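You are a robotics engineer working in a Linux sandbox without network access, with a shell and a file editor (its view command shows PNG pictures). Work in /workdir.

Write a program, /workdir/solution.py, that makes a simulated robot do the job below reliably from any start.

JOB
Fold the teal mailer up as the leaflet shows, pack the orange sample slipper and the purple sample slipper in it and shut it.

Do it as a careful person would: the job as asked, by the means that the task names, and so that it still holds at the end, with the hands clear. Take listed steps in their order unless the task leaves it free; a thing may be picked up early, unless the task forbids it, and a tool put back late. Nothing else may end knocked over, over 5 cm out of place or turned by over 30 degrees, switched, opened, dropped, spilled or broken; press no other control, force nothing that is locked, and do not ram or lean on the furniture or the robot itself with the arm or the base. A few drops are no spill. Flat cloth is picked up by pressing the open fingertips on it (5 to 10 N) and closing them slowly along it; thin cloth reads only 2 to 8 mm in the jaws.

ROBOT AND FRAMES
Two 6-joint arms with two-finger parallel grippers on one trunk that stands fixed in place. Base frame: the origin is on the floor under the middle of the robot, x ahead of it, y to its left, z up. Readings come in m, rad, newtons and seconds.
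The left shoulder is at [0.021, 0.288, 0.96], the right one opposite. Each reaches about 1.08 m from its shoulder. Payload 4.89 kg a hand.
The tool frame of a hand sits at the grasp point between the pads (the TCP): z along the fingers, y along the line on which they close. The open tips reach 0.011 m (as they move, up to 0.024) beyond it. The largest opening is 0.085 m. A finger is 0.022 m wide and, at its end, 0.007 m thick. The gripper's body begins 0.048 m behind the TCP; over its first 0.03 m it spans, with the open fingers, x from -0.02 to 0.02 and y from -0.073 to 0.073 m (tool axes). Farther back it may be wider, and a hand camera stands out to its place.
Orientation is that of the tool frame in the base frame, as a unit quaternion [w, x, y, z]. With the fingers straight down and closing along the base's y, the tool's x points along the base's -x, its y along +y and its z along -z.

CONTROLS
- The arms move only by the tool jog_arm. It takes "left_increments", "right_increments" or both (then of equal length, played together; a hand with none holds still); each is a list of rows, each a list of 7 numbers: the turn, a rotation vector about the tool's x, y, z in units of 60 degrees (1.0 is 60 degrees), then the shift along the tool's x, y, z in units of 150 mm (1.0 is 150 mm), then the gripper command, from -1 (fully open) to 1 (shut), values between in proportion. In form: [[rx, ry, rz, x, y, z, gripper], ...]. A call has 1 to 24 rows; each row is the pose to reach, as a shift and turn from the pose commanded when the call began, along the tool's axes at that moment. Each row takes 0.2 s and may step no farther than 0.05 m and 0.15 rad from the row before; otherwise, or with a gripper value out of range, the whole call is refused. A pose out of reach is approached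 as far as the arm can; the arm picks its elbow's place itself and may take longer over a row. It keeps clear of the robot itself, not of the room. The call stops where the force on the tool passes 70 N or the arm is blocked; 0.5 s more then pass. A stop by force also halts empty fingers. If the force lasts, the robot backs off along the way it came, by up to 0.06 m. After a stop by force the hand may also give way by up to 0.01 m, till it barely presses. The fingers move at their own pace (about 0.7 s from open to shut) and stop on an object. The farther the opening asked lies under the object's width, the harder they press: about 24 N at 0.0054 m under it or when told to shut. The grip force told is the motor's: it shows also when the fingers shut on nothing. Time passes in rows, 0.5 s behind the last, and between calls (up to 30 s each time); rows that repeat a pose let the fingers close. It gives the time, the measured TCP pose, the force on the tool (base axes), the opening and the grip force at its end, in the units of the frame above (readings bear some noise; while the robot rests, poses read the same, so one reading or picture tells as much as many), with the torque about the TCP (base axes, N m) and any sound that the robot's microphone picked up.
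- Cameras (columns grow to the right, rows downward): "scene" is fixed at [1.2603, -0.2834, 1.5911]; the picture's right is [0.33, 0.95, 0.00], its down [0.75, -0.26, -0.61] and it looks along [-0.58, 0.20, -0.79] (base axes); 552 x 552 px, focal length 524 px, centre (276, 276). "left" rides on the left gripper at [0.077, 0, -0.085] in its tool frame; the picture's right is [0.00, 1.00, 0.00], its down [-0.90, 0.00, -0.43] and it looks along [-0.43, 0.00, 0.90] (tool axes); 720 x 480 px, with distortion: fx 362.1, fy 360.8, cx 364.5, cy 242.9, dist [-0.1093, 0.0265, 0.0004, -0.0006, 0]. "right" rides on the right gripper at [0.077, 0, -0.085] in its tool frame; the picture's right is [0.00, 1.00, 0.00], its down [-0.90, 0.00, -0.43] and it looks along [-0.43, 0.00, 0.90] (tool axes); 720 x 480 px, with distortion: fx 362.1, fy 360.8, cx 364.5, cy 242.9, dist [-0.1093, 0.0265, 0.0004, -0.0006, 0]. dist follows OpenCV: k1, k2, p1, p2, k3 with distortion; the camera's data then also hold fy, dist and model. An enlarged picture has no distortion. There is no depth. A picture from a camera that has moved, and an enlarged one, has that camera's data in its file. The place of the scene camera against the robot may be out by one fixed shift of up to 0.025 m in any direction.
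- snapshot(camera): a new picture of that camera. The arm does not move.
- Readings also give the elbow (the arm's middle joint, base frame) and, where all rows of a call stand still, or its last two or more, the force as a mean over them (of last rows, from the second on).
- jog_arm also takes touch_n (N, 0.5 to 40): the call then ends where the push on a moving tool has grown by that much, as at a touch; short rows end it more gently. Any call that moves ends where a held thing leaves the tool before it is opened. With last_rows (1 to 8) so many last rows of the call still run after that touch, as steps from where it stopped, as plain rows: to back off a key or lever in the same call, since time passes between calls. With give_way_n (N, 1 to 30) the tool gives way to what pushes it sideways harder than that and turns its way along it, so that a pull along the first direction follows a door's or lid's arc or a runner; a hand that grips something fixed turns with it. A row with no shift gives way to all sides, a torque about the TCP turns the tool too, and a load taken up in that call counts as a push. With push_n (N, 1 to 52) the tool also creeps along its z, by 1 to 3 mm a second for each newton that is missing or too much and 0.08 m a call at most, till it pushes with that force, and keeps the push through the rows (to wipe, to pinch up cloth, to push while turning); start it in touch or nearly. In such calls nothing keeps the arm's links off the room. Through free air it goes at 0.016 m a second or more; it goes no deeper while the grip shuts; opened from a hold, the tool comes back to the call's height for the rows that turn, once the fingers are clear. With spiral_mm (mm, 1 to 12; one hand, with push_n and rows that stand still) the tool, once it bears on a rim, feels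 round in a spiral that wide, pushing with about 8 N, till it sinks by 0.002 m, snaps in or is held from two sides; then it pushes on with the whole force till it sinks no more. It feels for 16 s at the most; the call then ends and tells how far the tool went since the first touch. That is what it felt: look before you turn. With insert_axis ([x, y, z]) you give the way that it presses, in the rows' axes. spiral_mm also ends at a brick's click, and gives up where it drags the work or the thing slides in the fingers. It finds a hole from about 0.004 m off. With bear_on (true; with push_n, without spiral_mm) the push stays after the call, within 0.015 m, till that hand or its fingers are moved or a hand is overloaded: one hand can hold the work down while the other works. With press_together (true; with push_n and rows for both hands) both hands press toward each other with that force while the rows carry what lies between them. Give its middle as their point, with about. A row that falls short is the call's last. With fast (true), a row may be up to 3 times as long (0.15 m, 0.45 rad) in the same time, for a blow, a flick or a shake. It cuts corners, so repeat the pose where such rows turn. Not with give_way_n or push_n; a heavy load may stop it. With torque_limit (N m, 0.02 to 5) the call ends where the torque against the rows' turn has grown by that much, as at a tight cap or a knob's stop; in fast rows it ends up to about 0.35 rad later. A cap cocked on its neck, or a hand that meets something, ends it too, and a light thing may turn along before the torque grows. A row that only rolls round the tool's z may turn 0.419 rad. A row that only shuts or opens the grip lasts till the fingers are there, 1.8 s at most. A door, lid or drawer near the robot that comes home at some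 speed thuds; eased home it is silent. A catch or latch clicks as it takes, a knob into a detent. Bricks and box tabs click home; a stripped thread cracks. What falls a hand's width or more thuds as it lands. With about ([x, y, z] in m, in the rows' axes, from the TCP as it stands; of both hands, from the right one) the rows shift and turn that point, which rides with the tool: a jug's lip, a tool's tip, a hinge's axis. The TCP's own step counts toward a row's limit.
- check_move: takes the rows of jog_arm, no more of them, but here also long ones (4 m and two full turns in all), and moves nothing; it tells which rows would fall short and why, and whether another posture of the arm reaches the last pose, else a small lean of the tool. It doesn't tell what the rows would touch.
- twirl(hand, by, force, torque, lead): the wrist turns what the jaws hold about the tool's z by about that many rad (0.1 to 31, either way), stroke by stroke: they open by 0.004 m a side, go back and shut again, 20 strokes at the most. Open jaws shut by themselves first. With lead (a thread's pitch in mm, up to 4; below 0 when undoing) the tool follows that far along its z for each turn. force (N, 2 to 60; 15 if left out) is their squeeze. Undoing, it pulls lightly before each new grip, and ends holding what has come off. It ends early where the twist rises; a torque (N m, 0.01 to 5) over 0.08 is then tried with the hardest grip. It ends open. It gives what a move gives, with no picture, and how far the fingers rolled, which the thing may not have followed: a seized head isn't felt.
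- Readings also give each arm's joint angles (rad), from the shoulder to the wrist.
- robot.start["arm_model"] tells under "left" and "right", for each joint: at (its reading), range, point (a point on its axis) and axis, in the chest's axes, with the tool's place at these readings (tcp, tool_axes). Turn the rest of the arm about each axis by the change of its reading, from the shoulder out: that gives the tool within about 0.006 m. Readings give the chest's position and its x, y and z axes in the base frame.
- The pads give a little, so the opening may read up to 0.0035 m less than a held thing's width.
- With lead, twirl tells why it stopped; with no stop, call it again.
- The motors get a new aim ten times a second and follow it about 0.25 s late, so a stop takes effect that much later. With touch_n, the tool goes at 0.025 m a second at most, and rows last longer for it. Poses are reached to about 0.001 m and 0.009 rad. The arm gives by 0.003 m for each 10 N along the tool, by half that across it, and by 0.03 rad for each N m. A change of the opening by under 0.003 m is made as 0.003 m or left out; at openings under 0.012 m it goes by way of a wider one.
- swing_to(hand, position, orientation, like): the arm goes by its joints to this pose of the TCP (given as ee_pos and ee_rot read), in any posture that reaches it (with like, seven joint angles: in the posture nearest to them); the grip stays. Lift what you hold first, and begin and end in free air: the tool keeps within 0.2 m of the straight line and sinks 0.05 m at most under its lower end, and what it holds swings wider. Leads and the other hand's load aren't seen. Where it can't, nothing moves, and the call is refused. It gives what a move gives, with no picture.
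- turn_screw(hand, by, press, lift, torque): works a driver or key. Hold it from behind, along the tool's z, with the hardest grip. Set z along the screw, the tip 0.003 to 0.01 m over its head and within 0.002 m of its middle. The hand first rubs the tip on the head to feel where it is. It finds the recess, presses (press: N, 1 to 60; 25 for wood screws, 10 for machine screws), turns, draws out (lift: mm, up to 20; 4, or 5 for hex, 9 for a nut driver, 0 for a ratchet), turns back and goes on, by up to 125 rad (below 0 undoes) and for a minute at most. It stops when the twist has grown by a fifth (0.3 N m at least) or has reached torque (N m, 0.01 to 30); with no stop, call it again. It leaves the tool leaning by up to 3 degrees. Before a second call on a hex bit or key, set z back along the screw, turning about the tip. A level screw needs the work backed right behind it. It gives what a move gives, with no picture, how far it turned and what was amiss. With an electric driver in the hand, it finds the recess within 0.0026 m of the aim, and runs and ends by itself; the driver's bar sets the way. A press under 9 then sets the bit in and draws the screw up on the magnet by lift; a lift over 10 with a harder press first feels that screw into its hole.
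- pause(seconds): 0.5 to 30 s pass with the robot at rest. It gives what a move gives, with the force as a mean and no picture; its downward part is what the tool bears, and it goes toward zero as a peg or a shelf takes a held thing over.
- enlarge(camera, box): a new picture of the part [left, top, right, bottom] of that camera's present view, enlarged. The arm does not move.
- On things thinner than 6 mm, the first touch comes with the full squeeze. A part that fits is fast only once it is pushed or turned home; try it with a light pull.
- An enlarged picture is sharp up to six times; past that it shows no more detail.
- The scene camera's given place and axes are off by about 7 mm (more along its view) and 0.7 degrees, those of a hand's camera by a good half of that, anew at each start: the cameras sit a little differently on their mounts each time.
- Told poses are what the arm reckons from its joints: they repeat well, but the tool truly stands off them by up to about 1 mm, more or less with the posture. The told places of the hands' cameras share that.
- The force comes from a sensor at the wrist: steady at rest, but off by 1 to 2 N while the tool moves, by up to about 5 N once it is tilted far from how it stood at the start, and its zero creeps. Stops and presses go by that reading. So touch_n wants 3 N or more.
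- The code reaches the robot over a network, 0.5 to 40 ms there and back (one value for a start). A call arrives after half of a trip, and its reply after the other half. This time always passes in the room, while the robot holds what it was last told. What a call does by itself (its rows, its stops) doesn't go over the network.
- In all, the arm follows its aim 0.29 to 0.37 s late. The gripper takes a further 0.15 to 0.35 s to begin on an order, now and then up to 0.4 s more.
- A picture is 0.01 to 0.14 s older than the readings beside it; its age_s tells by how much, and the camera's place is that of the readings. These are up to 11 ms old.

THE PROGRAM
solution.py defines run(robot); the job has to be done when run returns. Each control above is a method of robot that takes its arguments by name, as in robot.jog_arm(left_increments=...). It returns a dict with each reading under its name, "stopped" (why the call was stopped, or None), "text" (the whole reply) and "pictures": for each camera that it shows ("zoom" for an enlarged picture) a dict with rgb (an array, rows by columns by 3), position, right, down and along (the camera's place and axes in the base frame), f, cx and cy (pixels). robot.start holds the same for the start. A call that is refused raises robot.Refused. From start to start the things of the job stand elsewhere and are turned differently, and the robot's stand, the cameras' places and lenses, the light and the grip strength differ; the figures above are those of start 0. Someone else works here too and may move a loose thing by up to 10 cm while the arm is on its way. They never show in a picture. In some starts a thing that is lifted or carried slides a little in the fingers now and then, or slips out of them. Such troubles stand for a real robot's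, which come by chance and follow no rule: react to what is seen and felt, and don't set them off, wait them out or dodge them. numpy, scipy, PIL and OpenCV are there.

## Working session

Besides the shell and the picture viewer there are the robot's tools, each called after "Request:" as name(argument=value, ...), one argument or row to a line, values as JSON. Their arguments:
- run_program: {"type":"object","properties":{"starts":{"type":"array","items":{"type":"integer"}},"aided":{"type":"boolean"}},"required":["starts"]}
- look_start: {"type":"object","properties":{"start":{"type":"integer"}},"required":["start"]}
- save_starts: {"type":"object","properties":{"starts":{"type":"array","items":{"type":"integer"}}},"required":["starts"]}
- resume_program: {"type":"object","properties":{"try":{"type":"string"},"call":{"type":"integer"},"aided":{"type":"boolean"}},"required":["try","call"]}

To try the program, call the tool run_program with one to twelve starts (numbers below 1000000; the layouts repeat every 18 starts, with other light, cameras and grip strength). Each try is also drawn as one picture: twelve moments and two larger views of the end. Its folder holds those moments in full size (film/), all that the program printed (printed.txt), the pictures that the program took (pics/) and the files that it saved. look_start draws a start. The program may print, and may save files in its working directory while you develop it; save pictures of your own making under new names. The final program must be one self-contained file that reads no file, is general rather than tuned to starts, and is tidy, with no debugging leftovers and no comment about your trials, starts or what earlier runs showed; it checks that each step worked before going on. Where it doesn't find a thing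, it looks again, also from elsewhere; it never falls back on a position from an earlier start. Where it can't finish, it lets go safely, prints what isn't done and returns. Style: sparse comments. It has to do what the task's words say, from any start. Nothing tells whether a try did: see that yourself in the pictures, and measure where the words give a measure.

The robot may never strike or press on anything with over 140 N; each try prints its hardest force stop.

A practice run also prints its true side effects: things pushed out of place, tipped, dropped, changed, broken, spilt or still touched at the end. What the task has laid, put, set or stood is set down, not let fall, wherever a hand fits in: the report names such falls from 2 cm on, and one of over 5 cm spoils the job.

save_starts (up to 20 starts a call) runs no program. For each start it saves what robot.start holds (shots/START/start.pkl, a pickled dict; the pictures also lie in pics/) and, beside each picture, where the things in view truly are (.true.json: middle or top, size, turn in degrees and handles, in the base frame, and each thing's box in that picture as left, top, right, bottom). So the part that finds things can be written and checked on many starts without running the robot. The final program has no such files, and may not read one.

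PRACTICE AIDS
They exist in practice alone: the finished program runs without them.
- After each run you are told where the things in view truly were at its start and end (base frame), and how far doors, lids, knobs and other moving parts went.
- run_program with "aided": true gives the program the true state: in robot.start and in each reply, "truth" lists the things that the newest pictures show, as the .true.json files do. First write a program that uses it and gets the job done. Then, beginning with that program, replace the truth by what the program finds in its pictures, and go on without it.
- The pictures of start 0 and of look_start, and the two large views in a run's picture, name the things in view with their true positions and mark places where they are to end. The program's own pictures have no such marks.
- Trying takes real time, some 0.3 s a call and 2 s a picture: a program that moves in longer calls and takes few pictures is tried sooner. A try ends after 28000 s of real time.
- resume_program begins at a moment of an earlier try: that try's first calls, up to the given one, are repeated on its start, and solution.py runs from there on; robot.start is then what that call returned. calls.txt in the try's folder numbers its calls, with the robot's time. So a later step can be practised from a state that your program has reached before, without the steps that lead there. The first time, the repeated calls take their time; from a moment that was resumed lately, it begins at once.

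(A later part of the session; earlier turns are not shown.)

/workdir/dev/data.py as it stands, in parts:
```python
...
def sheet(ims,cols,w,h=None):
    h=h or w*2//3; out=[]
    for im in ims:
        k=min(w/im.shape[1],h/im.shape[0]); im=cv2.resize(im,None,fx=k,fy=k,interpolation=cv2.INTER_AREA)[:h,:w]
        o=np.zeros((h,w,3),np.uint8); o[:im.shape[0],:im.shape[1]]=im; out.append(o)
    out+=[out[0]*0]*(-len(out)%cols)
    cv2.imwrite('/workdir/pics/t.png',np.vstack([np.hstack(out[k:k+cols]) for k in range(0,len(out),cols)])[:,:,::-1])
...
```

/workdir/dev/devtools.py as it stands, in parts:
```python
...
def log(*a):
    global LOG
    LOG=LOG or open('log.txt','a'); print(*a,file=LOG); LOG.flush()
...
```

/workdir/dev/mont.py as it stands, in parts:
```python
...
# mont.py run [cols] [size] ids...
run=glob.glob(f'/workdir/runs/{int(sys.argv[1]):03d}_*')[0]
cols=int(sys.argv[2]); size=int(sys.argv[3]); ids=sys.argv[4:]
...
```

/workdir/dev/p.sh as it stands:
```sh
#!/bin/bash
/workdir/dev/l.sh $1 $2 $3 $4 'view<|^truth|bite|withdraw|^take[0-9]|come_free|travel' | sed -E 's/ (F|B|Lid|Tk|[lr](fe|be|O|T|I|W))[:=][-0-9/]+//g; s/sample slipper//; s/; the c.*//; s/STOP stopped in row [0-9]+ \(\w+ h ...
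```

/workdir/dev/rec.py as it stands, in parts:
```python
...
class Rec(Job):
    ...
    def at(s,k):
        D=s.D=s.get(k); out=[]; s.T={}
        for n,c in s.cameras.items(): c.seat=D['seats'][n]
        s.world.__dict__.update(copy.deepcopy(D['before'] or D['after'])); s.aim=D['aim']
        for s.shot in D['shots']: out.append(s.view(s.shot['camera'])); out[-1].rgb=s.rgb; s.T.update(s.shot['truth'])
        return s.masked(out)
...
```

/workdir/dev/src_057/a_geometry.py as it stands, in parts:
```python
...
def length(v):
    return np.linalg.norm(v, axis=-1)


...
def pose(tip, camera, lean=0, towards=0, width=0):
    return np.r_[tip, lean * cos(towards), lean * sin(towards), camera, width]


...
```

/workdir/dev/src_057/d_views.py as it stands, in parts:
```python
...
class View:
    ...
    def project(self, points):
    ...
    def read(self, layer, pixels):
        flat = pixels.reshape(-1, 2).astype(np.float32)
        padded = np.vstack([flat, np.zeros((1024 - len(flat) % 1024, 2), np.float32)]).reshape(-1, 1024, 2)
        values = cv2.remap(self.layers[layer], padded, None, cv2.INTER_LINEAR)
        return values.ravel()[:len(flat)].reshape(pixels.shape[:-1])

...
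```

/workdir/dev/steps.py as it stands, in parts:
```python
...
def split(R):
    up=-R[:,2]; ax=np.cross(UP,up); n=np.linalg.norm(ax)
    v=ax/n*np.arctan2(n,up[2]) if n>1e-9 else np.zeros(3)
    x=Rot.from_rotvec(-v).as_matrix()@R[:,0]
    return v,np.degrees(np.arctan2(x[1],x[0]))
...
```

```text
truly, at the end (base frame, m): teal mailer middle [0.534, -0.191, 0.741], turned -110.0 degrees; teal mailer right wall top middle [0.5, -0.283, 0.807], turned to 86.7 degrees (shut 90.0, open 0.0); teal mailer left wall top middle [0.568, -0.1, 0.807], turned to 84.1 degrees (shut 90.0, open 0.0); teal mailer right lid wing middle [0.503, -0.275, 0.78], turned to 90.0 degrees (shut 90.0, open 0.0); teal mailer right outer wall middle [0.499, -0.286, 0.774], turned to 89.6 degrees (shut 90.0, open 0.0); teal mailer right inner wall middle [0.501, -0.279, 0.775], turned to 92.6 degrees (shut 90.0, open 0.0); teal mailer left lid wing middle [0.566, -0.107, 0.78], turned to 89.5 degrees (shut 90.0, open 0.0); teal mailer lid middle [0.535, -0.191, 0.804], turned to 91.1 degrees (shut 90.0, open 0.0); teal mailer left inner wall middle [0.567, -0.103, 0.775], turned to 95.3 degrees (shut 90.0, open 0.0); teal mailer left outer wall middle [0.57, -0.097, 0.774], turned to 89.6 degrees (shut 90.0, open 0.0); teal mailer front wall middle [0.471, -0.167, 0.774], turned to 89.3 degrees (shut 90.0, open 0.0); teal mailer tuck flap middle [0.474, -0.168, 0.773], turned to 88.6 degrees (shut 90.0, open 0.0); teal mailer back wall middle [0.597, -0.215, 0.774], turned to 91.0 degrees (shut 90.0, open 0.0)
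truly, parts that move: teal mailer left front ear turns from 90 (shut) to 0 (open) degrees: -0 at the start, -78.9 to 166.6 on the way, 89.6 at the end; teal mailer front wall turns from 90 (shut) to 0 (open) degrees: 0 at the start, 0 to 162 on the way, 89.3 at the end; teal mailer left outer wall turns from 90 (shut) to 0 (open) degrees: 0 at the start, -0.1 to 90.4 on the way, 89.6 at the end; teal mailer left wall top turns from 90 (shut) to 0 (open) degrees: 0 at the start, 0 to 98.7 on the way, 84.1 at the end; teal mailer left inner wall turns from 90 (shut) to 0 (open) degrees: 0 at the start, 0 to 106.4 on the way, 95.3 at the end; teal mailer right front ear turns from 90 (shut) to 0 (open) degrees: -0 at the start, -78.9 to 169.2 on the way, 89.6 at the end; teal mailer left back ear turns from 90 (shut) to 0 (open) degrees: 0 at the start, -73.2 to 168.1 on the way, 89.6 at the end; teal mailer left lid wing turns from 90 (shut) to 0 (open) degrees: 0 at the start, 0 to 171 on the way, 89.5 at the end
The mailer is folded, packed and shut.

start 110: the program ran to its end; ended at 748 s after 434 calls; force stops 0; side effects: none; picture: runs/058_start110/film.png
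truly, at the start (base frame, m): teal mailer middle [0.733, 0.081, 0.741], turned 28.0 degrees; orange sample slipper middle [0.35, 0.03, 0.761], turned 21.0 degrees; teal mailer inside top [0.731, 0.084, 0.743], turned 28.0 degrees; purple sample slipper middle [1.052, 0.111, 0.761], turned 29.0 degrees; teal mailer left front ear middle [0.667, -0.067, 0.741], turned to -0.0 degrees (shut 90.0, open 0.0); teal mailer left lid wing middle [0.539, 0.203, 0.741], turned to 0.0 degrees (shut 90.0, open 0.0); teal mailer tuck flap middle [0.595, 0.339, 0.741], turned to -0.0 degrees (shut 90.0, open 0.0); teal mailer lid middle [0.64, 0.256, 0.741], turned to -0.0 degrees (shut 90.0, open 0.0); teal mailer left back ear middle [0.574, 0.108, 0.741], turned to 0.0 degrees (shut 90.0, open 0.0); teal mailer front wall middle [0.78, -0.007, 0.741], turned to 0.0 degrees (shut 90.0, open 0.0); teal mailer back wall middle [0.686, 0.169, 0.741], turned to -0.0 degrees (shut 90.0, open 0.0); mailer leaflet middle [0.745, 0.487, 0.873], turned -5.0 degrees; teal mailer left wall top middle [0.584, 0.001, 0.741], turned to 0.0 degrees (shut 90.0, open 0.0); teal mailer left inner wall middle [0.553, -0.016, 0.741], turned to 0.0 degrees (shut 90.0, open 0.0); teal mailer right lid wing middle [0.74, 0.311, 0.741], turned to 0.0 degrees (shut 90.0, open 0.0); teal mailer left outer wall middle [0.615, 0.018, 0.741], turned to 0.0 degrees (shut 90.0, open 0.0)
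truly, at the end (base frame, m): teal mailer middle [0.497, 0.007, 0.741], turned -89.0 degrees; teal mailer left wall top middle [0.495, 0.104, 0.807], turned to 86.0 degrees (shut 90.0, open 0.0); teal mailer right wall top middle [0.499, -0.091, 0.807], turned to 86.5 degrees (shut 90.0, open 0.0); teal mailer left lid wing middle [0.495, 0.096, 0.78], turned to 90.4 degrees (shut 90.0, open 0.0); teal mailer right lid wing middle [0.499, -0.083, 0.78], turned to 89.1 degrees (shut 90.0, open 0.0); teal mailer left outer wall middle [0.495, 0.108, 0.774], turned to 89.6 degrees (shut 90.0, open 0.0); teal mailer right outer wall middle [0.499, -0.094, 0.774], turned to 89.6 degrees (shut 90.0, open 0.0); teal mailer left inner wall middle [0.495, 0.101, 0.775], turned to 93.4 degrees (shut 90.0, open 0.0); teal mailer right inner wall middle [0.499, -0.087, 0.775], turned to 92.8 degrees (shut 90.0, open 0.0); teal mailer lid middle [0.497, 0.007, 0.804], turned to 91.1 degrees (shut 90.0, open 0.0); teal mailer front wall middle [0.429, 0.005, 0.774], turned to 89.3 degrees (shut 90.0, open 0.0); teal mailer tuck flap middle [0.432, 0.005, 0.773], turned to 88.5 degrees (shut 90.0, open 0.0); teal mailer back wall middle [0.564, 0.008, 0.774], turned to 90.9 degrees (shut 90.0, open 0.0)
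truly, parts that move: teal mailer left front ear turns from 90 (shut) to 0 (open) degrees: -0 at the start, -78.9 to 170 on the way, 89.6 at the end; teal mailer left lid wing turns from 90 (shut) to 0 (open) degrees: 0 at the start, 0 to 172 on the way, 90.4 at the end; teal mailer tuck flap turns from 90 (shut) to 0 (open) degrees: -0 at the start, -0 to 106.8 on the way, 88.5 at the end; teal mailer lid turns from 90 (shut) to 0 (open) degrees: -0 at the start, -11.9 to 91.1 on the way, 91.1 at the end; teal mailer left back ear turns from 90 (shut) to 0 (open) degrees: 0 at the start, -72.1 to 165.7 on the way, 89.6 at the end; teal mailer front wall turns from 90 (shut) to 0 (open) degrees: 0 at the start, 0 to 162.1 on the way, 89.3 at the end; teal mailer back wall turns from 90 (shut) to 0 (open) degrees: -0 at the start, -0 to 161.9 on the way, 90.9 at the end; teal mailer left wall top turns from 90 (shut) to 0 (open) degrees: 0 at the start, 0 to 99 on the way, 86 at the end
The mailer is folded, packed and shut.

start 111: the program ran to its end; ended at 841 s after 480 calls; force stops 0; side effects: none; picture: runs/058_start111/film.png
truly, at the start (base frame, m): teal mailer middle [0.785, 0.005, 0.741], turned 67.0 degrees; orange sample slipper middle [0.351, -0.039, 0.761], turned -25.0 degrees; teal mailer inside top [0.782, 0.006, 0.743], turned 67.0 degrees; purple sample slipper middle [1.021, 0.041, 0.761], turned -147.0 degrees; mailer leaflet middle [0.714, 0.454, 0.873], turned 2.0 degrees; teal mailer right lid wing middle [0.644, 0.187, 0.741], turned to 0.0 degrees (shut 90.0, open 0.0); teal mailer right back ear middle [0.743, 0.161, 0.741], turned to 0.0 degrees (shut 90.0, open 0.0); teal mailer lid middle [0.602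, 0.081, 0.741], turned to 0.0 degrees (shut 90.0, open 0.0); teal mailer left inner wall middle [0.707, -0.184, 0.741], turned to -0.0 degrees (shut 90.0, open 0.0); teal mailer right inner wall middle [0.864, 0.194, 0.741], turned to 0.0 degrees (shut 90.0, open 0.0); teal mailer right wall top middle [0.85, 0.161, 0.741], turned to 0.0 degrees (shut 90.0, open 0.0); teal mailer right outer wall middle [0.836, 0.128, 0.741], turned to 0.0 degrees (shut 90.0, open 0.0); teal mailer tuck flap middle [0.514, 0.117, 0.741], turned to -0.0 degrees (shut 90.0, open 0.0); teal mailer back wall middle [0.693, 0.043, 0.741], turned to -0.0 degrees (shut 90.0, open 0.0); teal mailer left wall top middle [0.72, -0.152, 0.741], turned to -0.0 degrees (shut 90.0, open 0.0); teal mailer left outer wall middle [0.734, -0.119, 0.741], turned to -0.0 degrees (shut 90.0, open 0.0)
truly, at the end (base frame, m): teal mailer middle [0.437, -0.008, 0.741], turned -90.0 degrees; teal mailer left wall top middle [0.436, 0.09, 0.807], turned to 86.5 degrees (shut 90.0, open 0.0); teal mailer right wall top middle [0.438, -0.106, 0.807], turned to 87.0 degrees (shut 90.0, open 0.0); teal mailer right front ear middle [0.401, -0.106, 0.773], turned to 89.6 degrees (shut 90.0, open 0.0); teal mailer left lid wing middle [0.436, 0.082, 0.78], turned to 89.1 degrees (shut 90.0, open 0.0); teal mailer right lid wing middle [0.438, -0.098, 0.78], turned to 89.1 degrees (shut 90.0, open 0.0); teal mailer left outer wall middle [0.436, 0.093, 0.774], turned to 89.6 degrees (shut 90.0, open 0.0); teal mailer left inner wall middle [0.437, 0.086, 0.775], turned to 92.9 degrees (shut 90.0, open 0.0); teal mailer right outer wall middle [0.438, -0.109, 0.774], turned to 89.6 degrees (shut 90.0, open 0.0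); teal mailer right inner wall middle [0.438, -0.102, 0.775], turned to 92.3 degrees (shut 90.0, open 0.0); teal mailer lid middle [0.438, -0.008, 0.804], turned to 91.1 degrees (shut 90.0, open 0.0); teal mailer front wall middle [0.369, -0.008, 0.774], turned to 89.3 degrees (shut 90.0, open 0.0); teal mailer tuck flap middle [0.372, -0.008, 0.773], turned to 88.5 degrees (shut 90.0, open 0.0); teal mailer back wall middle [0.504, -0.007, 0.774], turned to 90.9 degrees (shut 90.0, open 0.0)
truly, parts that move: teal mailer right lid wing turns from 90 (shut) to 0 (open) degrees: 0 at the start, 0 to 169.1 on the way, 89.1 at the end; teal mailer right back ear turns from 90 (shut) to 0 (open) degrees: 0 at the start, -72.6 to 168.1 on the way, 89.6 at the end; teal mailer lid turns from 90 (shut) to 0 (open) degrees: 0 at the start, -12.2 to 91.1 on the way, 91.1 at the end; teal mailer left inner wall turns from 90 (shut) to 0 (open) degrees: -0 at the start, -0 to 110.8 on the way, 92.9 at the end; teal mailer right inner wall turns from 90 (shut) to 0 (open) degrees: 0 at the start, -0.5 to 110.8 on the way, 92.3 at the end; teal mailer right wall top turns from 90 (shut) to 0 (open) degrees: 0 at the start, -0.2 to 99.3 on the way, 87 at the end; teal mailer right outer wall turns from 90 (shut) to 0 (open) degrees: 0 at the start, 0 to 90.4 on the way, 89.6 at the end; teal mailer tuck flap turns from 90 (shut) to 0 (open) degrees: -0 at the start, -0 to 106.8 on the way, 88.5 at the end
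packing the slippers: the slipper has been moved
The mailer is folded, packed and shut.

start 112: the program ran to its end; ended at 767 s after 435 calls; force stops 0; side effects: none; picture: runs/058_start112/film.png
truly, at the start (base frame, m): teal mailer middle [0.698, 0.018, 0.741], turned -5.0 degrees; orange sample slipper middle [0.366, -0.021, 0.761], turned -50.0 degrees; teal mailer inside top [0.698, 0.022, 0.743], turned -5.0 degrees; purple sample slipper middle [0.955, 0.184, 0.761], turned -9.0 degrees; mailer leaflet middle [0.656, 0.509, 0.873], turned 12.0 degrees; teal mailer left front ear middle [0.562, -0.071, 0.741], turned to -0.0 degrees (shut 90.0, open 0.0); teal mailer tuck flap middle [0.721, 0.31, 0.741], turned to -0.0 degrees (shut 90.0, open 0.0); teal mailer front wall middle [0.69, -0.082, 0.741], turned to 0.0 degrees (shut 90.0, open 0.0); teal mailer left lid wing middle [0.6, 0.226, 0.741], turned to 0.0 degrees (shut 90.0, open 0.0); teal mailer left outer wall middle [0.565, 0.028, 0.741], turned to 0.0 degrees (shut 90.0, open 0.0); teal mailer left wall top middle [0.529, 0.031, 0.741], turned to 0.0 degrees (shut 90.0, open 0.0); teal mailer lid middle [0.713, 0.215, 0.741], turned to -0.0 degrees (shut 90.0, open 0.0); teal mailer left inner wall middle [0.494, 0.034, 0.741], turned to 0.0 degrees (shut 90.0, open 0.0); teal mailer right lid wing middle [0.827, 0.208, 0.741], turned to 0.0 degrees (shut 90.0, open 0.0); teal mailer back wall middle [0.706, 0.117, 0.741], turned to -0.0 degrees (shut 90.0, open 0.0); teal mailer left back ear middle [0.578, 0.126, 0.741], turned to 0.0 degrees (shut 90.0, open 0.0)
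truly, at the end (base frame, m): teal mailer middle [0.499, 0.008, 0.741], turned -88.0 degrees; teal mailer left wall top middle [0.497, 0.106, 0.807], turned to 84.6 degrees (shut 90.0, open 0.0); teal mailer right wall top middle [0.502, -0.089, 0.807], turned to 85.0 degrees (shut 90.0, open 0.0); teal mailer right lid wing middle [0.501, -0.082, 0.78], turned to 89.1 degrees (shut 90.0, open 0.0); teal mailer left lid wing middle [0.497, 0.098, 0.78], turned to 89.3 degrees (shut 90.0, open 0.0); teal mailer left outer wall middle [0.497, 0.109, 0.774], turned to 89.6 degrees (shut 90.0, open 0.0); teal mailer right outer wall middle [0.502, -0.093, 0.774], turned to 89.6 degrees (shut 90.0, open 0.0); teal mailer left inner wall middle [0.497, 0.102, 0.775], turned to 94.7 degrees (shut 90.0, open 0.0); teal mailer right inner wall middle [0.502, -0.086, 0.775], turned to 94.3 degrees (shut 90.0, open 0.0); teal mailer lid middle [0.5, 0.008, 0.804], turned to 91.0 degrees (shut 90.0, open 0.0); teal mailer right back ear middle [0.538, -0.088, 0.772], turned to 89.6 degrees (shut 90.0, open 0.0); teal mailer front wall middle [0.431, 0.006, 0.774], turned to 89.2 degrees (shut 90.0, open 0.0); teal mailer tuck flap middle [0.434, 0.006, 0.773], turned to 88.6 degrees (shut 90.0, open 0.0); teal mailer back wall middle [0.566, 0.01, 0.774], turned to 91.0 degrees (shut 90.0, open 0.0)
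truly, parts that move: teal mailer left front ear turns from 90 (shut) to 0 (open) degrees: -0 at the start, -78.9 to 166.6 on the way, 89.6 at the end; teal mailer tuck flap turns from 90 (shut) to 0 (open) degrees: -0 at the start, -0 to 110.4 on the way, 88.6 at the end; teal mailer front wall turns from 90 (shut) to 0 (open) degrees: 0 at the start, 0 to 161.9 on the way, 89.2 at the end; teal mailer left lid wing turns from 90 (shut) to 0 (open) degrees: 0 at the start, 0 to 170.3 on the way, 89.3 at the end; teal mailer left outer wall turns from 90 (shut) to 0 (open) degrees: 0 at the start, 0 to 90.4 on the way, 89.6 at the end; teal mailer left wall top turns from 90 (shut) to 0 (open) degrees: 0 at the start, 0 to 98.9 on the way, 84.6 at the end; teal mailer lid turns from 90 (shut) to 0 (open) degrees: -0 at the start, -11.3 to 91 on the way, 91 at the end; teal mailer left inner wall turns from 90 (shut) to 0 (open) degrees: 0 at the start, 0 to 110.9 on the way, 94.7 at the end
The mailer is folded, packed and shut.
```

```bash
cd /workdir && cp solution.py dev/solution_058.py && cp -r src dev/src_058; ls runs/058_start101 runs/058_start101/film; ls runs/058_start101/pics | tail -30 | tr '\n' ' '; cat dev/data.py
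```

```text
runs/058_start101:
calls.txt
film
film.png
pics
printed.txt
solution.py

runs/058_start101/film:
00_0s.png
01_28s.png
02_72s.png
03_96s.png
04_141s.png
05_178s.png
06_258s.png
07_319s.png
08_448s.png
09_555s.png
10_727s.png
11_782s.png
437_left.json 437_left.png 438_right.json 438_right.png 439_zoom.json 439_zoom.png 442_left.json 442_left.png 443_right.json 443_right.png 444_zoom.json 444_zoom.png 456_left.json 456_left.png 457_right.json 457_right.png 458_zoom.json 458_zoom.png 460_left.json 460_left.png 461_right.json 461_right.png 462_zoom.json 462_zoom.png 493_left.json 493_left.png 494_right.json 494_right.png 495_zoom.json 495_zoom.png import sys,glob,pickle; sys.path.insert(0,'/workdir/dev')
from devtools import *
def load(name):
    return pickle.load(open(sorted(glob.glob(f'/workdir/data/{name}.pkl'))[-1],'rb'))
def picture(shot):
    p=dict(shot['picture']); p['rgb']=cv2.imdecode(np.frombuffer(p['rgb'],np.uint8),1); return p
def sheet(ims,cols,w,h=None):
    h=h or w*2//3; out=[]
    for im in ims:
        k=min(w/im.shape[1],h/im.shape[0]); im=cv2.resize(im,None,fx=k,fy=k,interpolation=cv2.INTER_AREA)[:h,:w]
        o=np.zeros((h,w,3),np.uint8); o[:im.shape[0],:im.shape[1]]=im; out.append(o)
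    out+=[out[0]*0]*(-len(out)%cols)
    cv2.imwrite('/workdir/pics/t.png',np.vstack([np.hstack(out[k:k+cols]) for k in range(0,len(out),cols)])[:,:,::-1])
from j_job import *
class Replay(Job):
    def __init__(s,D):
        class R: start=D['start']; Refused=KeyError
        super().__init__(R); s.D=D
    def call(s,name,**k):
        s.reading=s.shot['reading']; p=picture(s.shot); s.rgb=p['rgb']; return {'pictures':{s.shot['camera']:p}}
    def views_of(s,i):
        out=[]
        for s.shot in s.D['looks'][i]['shots']: out.append(s.view(s.shot['camera'])); out[-1].rgb=s.rgb
        return out
if __name__=='__main__':
    D=load(sys.argv[1]); print([len(l['shots']) for l in D['looks']])
    sheet([picture(s)['rgb'] for i in sys.argv[2:] for s in D['looks'][int(i)]['shots']],3,520)
```

View /workdir/runs/058_start109/film.png

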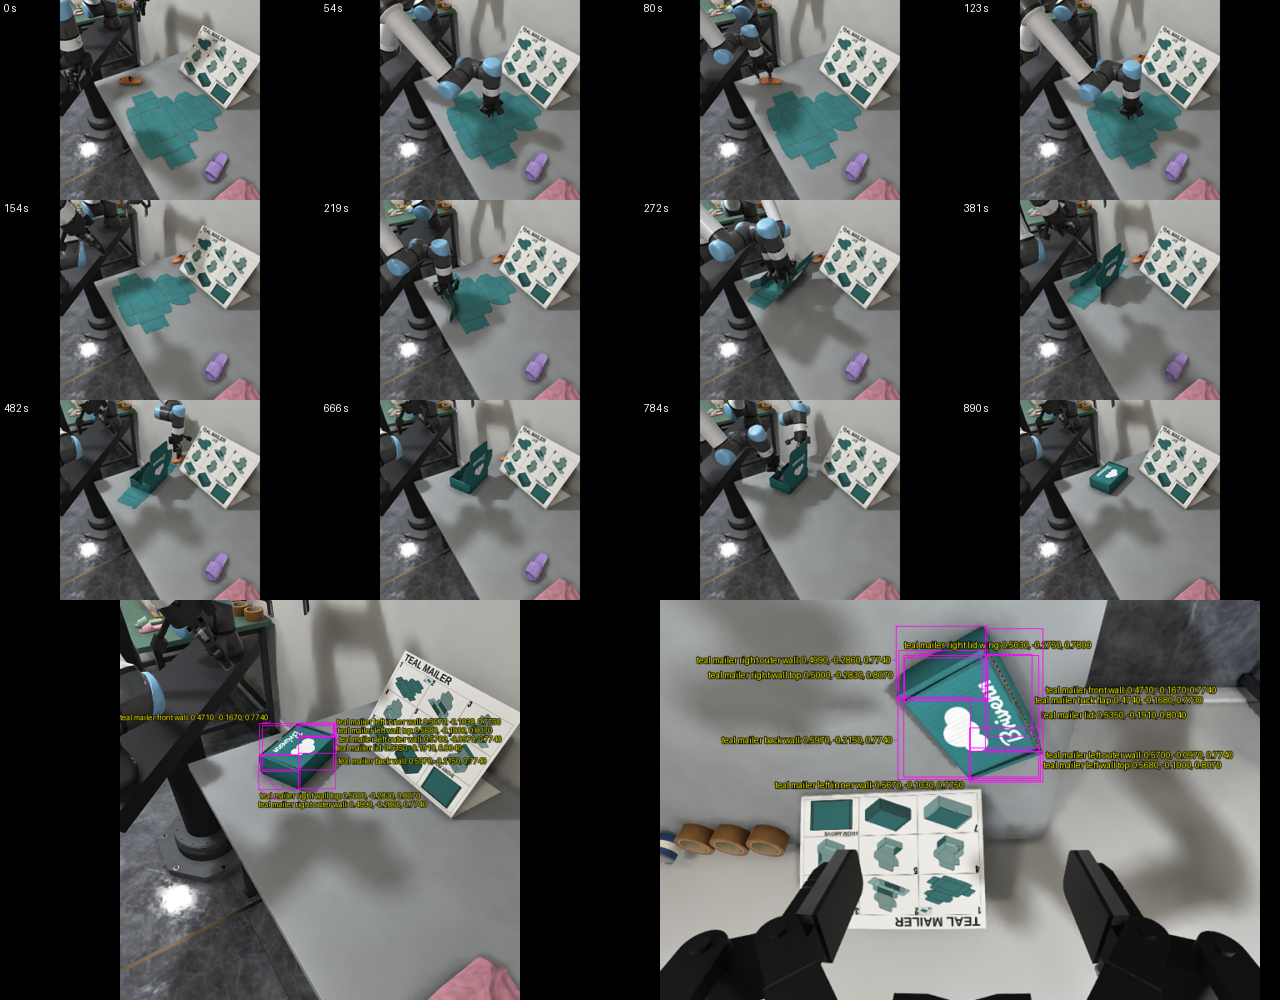

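```bash
cd /workdir/dev && cat > ends.py <<'E'
# ends.py RUN: for each start of an unaided run, the open box before shutting and the shut box
from data import *
ims=[]
def crop(f,label):
    im=cv2.imread(f)[:,:,::-1]; l=np.log(im.astype(np.float32)+8); m=((l[...,1]-l[...,0])>0.45).astype(np.uint8)
    n,lab,st,c=cv2.connectedComponentsWithStats(cv2.dilate(m,np.ones((5,5)))); k=1+np.argmax(st[1:,4]/(1+(length(c[1:]-[360,200])/150)**2)); x,y,w,h=st[k,:4]
    o=np.ascontiguousarray(im[max(y-12,0):y+h+12,max(x-12,0):x+w+12]); cv2.putText(o,label,(2,16),0,0.6,(255,255,0),2); return o
for d in sorted(glob.glob(f'/workdir/runs/{int(sys.argv[1]):03d}_*')):
    P=sorted(glob.glob(d+'/pics/*_right.png'),key=lambda f:int(f.split('/')[-1].split('_')[0]))
    ims+=[crop(P[-3],d.split('start')[-1]),crop(P[-1],'')]
sheet(ims,6,240,230)
E
python3 ends.py 58
```

```text
(no output)
```

View /workdir/pics/t.png

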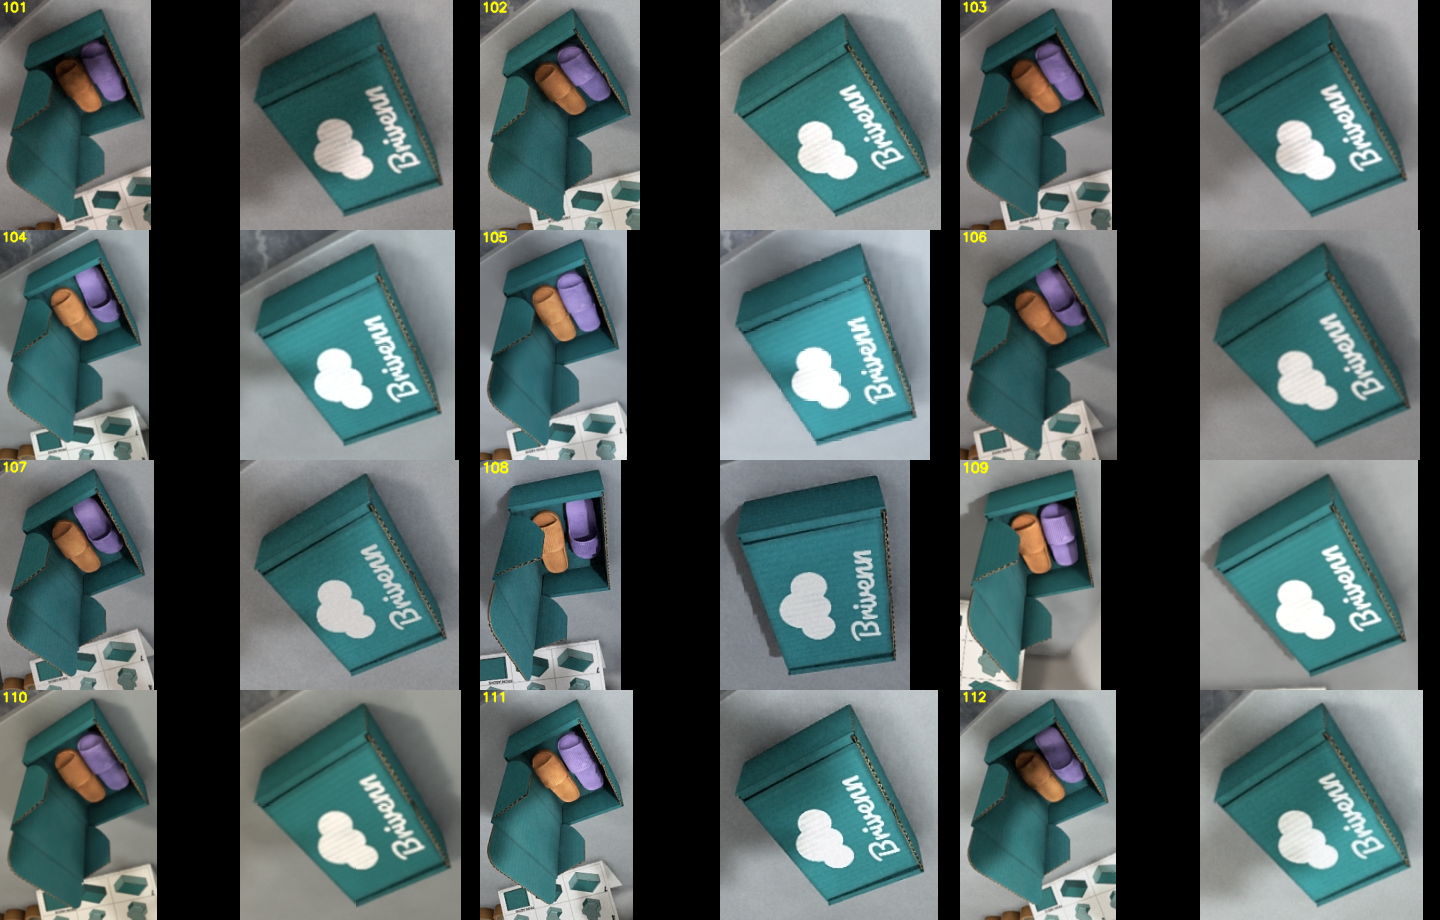

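```bash
cd /workdir; for s in 22 43 37 44 46 32 31; do echo "== $s"; python3 - $s <<'E'
import sys,re
L=open(f'/workdir/runs/057_start{sys.argv[1]}/log.txt').read().split('\n')
name=None
for l in L:
    if l.startswith('DROP'): name=l.split()[1]; d=l
    if l.startswith('LOOK') and name: k=l.split()[0]
    if name and l.startswith('  TRUE '+name): print(re.sub(r' +',' ',d[5:]+' '+k+l[7+len(name):]).replace('array','')); name=None
E
done
```

```text
== 22
orange at [ -6.4 -88.4] LOOK24 [ 9. -99. 21.] -10 tilt 0 seen (([ 8., -98., 21.]), -11)
orange at [-16. -26.] LOOK27 [ -6. -40. 24.] 5 tilt 0 seen (([ -5., -37., 21.]), 2)
purple at [ -7.4 -26. ] LOOK31 [-20. 42. 22.] -2 tilt 152 seen (([-25., 46., 21.]), 178)
== 43
orange at [-83.1 -26. ] LOOK28 [-72. -30. 71.] 1 tilt 58 seen (([-58., -36., 89.]), 171)
== 37
orange at [127.9 -26. ] LOOK31 [ 31. -29. 54.] -178 tilt 30 seen (([ 32., -27., 56.]), -174)
== 44
orange at [ 30.9 -26. ] LOOK30 [ 23. -33. 23.] 3 tilt 0 seen (([ 22., -34., 21.]), 4)
purple at [16. 32.] LOOK34 [10. 17. 23.] -177 tilt 0 seen (([15., 20., 21.]), -174)
== 46
orange at [ -9.6 -67.6] LOOK24 [ -4. -47. 29.] -92 tilt 90 seen (([ 12., -31., 21.]), 3)
purple at [16. 32.] LOOK30 [ 9. 28. 24.] 177 tilt 0 seen (([10., 30., 21.]), 178)
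== 32
orange at [-16. 32.] LOOK24 [-6. 12. 24.] 0 tilt 0 seen (([-9., 13., 21.]), 0)
purple at [ 12. -26.] LOOK28 [ -4. -39. 28.] 176 tilt 11 seen (([ -3., -34., 21.]), -6)
== 31
orange at [ -6.4 -88.4] LOOK26 [ 11. -122. 21.] 13 tilt 0 seen (([ 11., -122., 21.]), 13)
orange at [-12.8 -46.8] LOOK29 [-14. -38. 29.] -92 tilt 90 seen (([ -7., -37., 56.]), 2)
```

```bash
cd /workdir && for r in 054_start29 056_start33 056_start36 057_start44; do echo == $r; grep -B2 -h "move_slipper.*left the tool" runs/$r/log.txt | sed -E 's/ (F|B|Lid|Tk|[lr](fe|be|O|T|I|W))[:=][-0-9/]+//g; s/ +/ /g' | cut -c1-170; done; sed -n '330,345p' runs/058_start101/calls.txt | cut -c1-150
```

```text
== 054_start29
 MOVED purple sample slipper [952. 158. 781. -17.] -> [911. 157. 761. -17.] tilt 0
 MOVED roll of parcel tape [1115. 522. 764. 2.] -> [1002. 526. 764. 2.] tilt 0
#365 move_slipper<pack L[-299.9 310.9 38.3] f[-0.2 1.2 0.2] w32 | BOX [ 1. -1.8 0.5] 0.4 tilt 0 STOP stopped in row 6 (left hand): the held thing left the tool; the comma
== 056_start33
confirm30 sup 0.90/393 apart 1.0 true 1.6
 MOVED purple sample slipper [ 607. 387. 783. -175.] -> [ 471. 343. 761. -174.] tilt 0
#399 move_slipper<pack L[-163.6 -26.5 53.7] f[ 0.3 -0.9 0. ] w32 | BOX [-0. 1.5 1.5] -0.3 tilt 0 STOP stopped in row 12 (left hand): the held thing left the tool; the com
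== 056_start36
 MOVED teal mailer [ 449. -88. 741. -100.] -> [ 459. -83. 745. -104.] tilt 3
 MOVED orange sample slipper [330. 117. 783. -97.] -> [ 516. 118. 761. -171.] tilt 0
#327 move_slipper<pack R[-198.2 87.5 41. ] f[ 1. -0.8 0.6] w32 | BOX [-5.3 7.6 5.2] -3.5 tilt 3 STOP stopped in row 23 (right hand): the held thing left the tool; the com
--
confirm25 sup 0.88/352 apart 2.6 true 5.0
 MOVED orange sample slipper [489. 118. 783. 165.] -> [494. 122. 761. 176.] tilt 0
#348 move_slipper<pack L[-130.6 -26.1 105. ] f[ 0.1 -1.3 1.2] w32 | BOX [ 3.9 -1.2 1.2] 0.0 tilt 0 STOP stopped in row 6 (left hand): the held thing left the tool; the co
--
 MOVED purple sample slipper [ 829. -232. 781. -95.] -> [ 820. -208. 761. -92.] tilt 0
 MOVED folded pink t-shirt [1213. -136. 750. -8.] -> [1211. -131. 791. -7.] tilt 0
#421 move_slipper<pack R[-20.3 371. 37.3] f[0.1 0.3 0.1] w32 | BOX [ 1.5 -1.6 1.2] 0.2 tilt 0 STOP stopped in row 6 (right hand): the held thing left the tool; the comman
== 057_start44
take26 (501,-40,740.7,-88) err [-0.6 -1. ] -0.1 p[0. 1. 3.]4
 MOVED orange sample slipper [ 719. 52. 781. -141.] -> [ 761. -84. 809. -140.] tilt 63
#370 move_slipper<move_slipper R[ 72.5 279. 38.2] f[ 0.1 -0. -0.7] w30 | BOX [0.8 1.3 0.3] 0.5 tilt 0 STOP stopped in row 9 (right hand): the held thing left the tool; th
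330 572.6 s enlarge
331 579.2 s jog_arm
332 579.2 s snapshot
333 579.3 s snapshot
334 579.3 s enlarge
335 581.1 s jog_arm
336 582.2 s jog_arm
337 584.5 s jog_arm
338 585.6 s jog_arm
339 591.1 s jog_arm
340 596.4 s jog_arm
341 596.4 s snapshot
342 596.5 s snapshot
343 596.5 s enlarge
344 599.9 s jog_arm
345 604.1 s jog_arm
```

```bash
cd /workdir/dev && cat > drops.py <<'E'
from rec import *
CASES=[(22,24,'orange'),(22,27,'orange'),(22,31,'purple'),(43,28,'orange'),(37,31,'orange'),(44,30,'orange'),(44,34,'purple'),(46,24,'orange'),(46,30,'purple'),(32,24,'orange'),(32,28,'purple'),(31,26,'orange'),(31,29,'orange')]
def crop(v,p,half=110,shapes=()):
    px=v.project(p[None])[0]; e=half*v.focal[0]/length(p-v.pose[:3,3]); k=120/e
    M=np.array([[k,0,120-k*px[0]],[0,k,120-k*px[1]]]); im=cv2.warpAffine(v.rgb,M,(240,240))
    for s in shapes: cv2.polylines(im,[cv2.convexHull((v.project(s)*k+M[:,2]).astype(np.int32))],True,(255,255,0))
    return im
if __name__=='__main__':
    ims=[]
    for s,k,n in [CASES[i] for i in (2,3,4,7,10,12)]:
        r=Rec(57,s); V=r.at(k); p=np.array(r.T[n+' sample slipper']['centre'])*1000; print(s,k,len(V),r.T[n+' sample slipper'])
        ims+=[crop(v,p) for v in V[:3]]
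    sheet(ims,6,240,240)
E
python3 drops.py
```

```text
22 31 3 {'name': 'purple sample slipper', 'centre': [0.538, 0.024, 0.762], 'size': [0.055, 0.139, 0.041], 'yaw': 179.0, 'tilt': 152, 'foot_top_z': [0.714, 0.81]}
43 28 3 {'name': 'orange sample slipper', 'centre': [0.383, 0.065, 0.811], 'size': [0.055, 0.139, 0.041], 'yaw': -179.0, 'tilt': 58, 'foot_top_z': [0.741, 0.882]}
37 31 3 {'name': 'orange sample slipper', 'centre': [0.477, -0.226, 0.795], 'size': [0.055, 0.139, 0.041], 'yaw': 12.0, 'tilt': 30, 'foot_top_z': [0.741, 0.849]}
46 24 3 {'name': 'orange sample slipper', 'centre': [0.457, 0.025, 0.769], 'size': [0.055, 0.139, 0.041], 'yaw': 88.0, 'tilt': 90, 'foot_top_z': [0.736, 0.802]}
32 28 3 {'name': 'purple sample slipper', 'centre': [0.429, 0.092, 0.768], 'size': [0.055, 0.139, 0.041], 'yaw': -4.0, 'tilt': 11, 'foot_top_z': [0.741, 0.794]}
31 29 3 {'name': 'orange sample slipper', 'centre': [0.482, 0.017, 0.769], 'size': [0.055, 0.139, 0.041], 'yaw': 89.0, 'tilt': 90, 'foot_top_z': [0.736, 0.802]}
```

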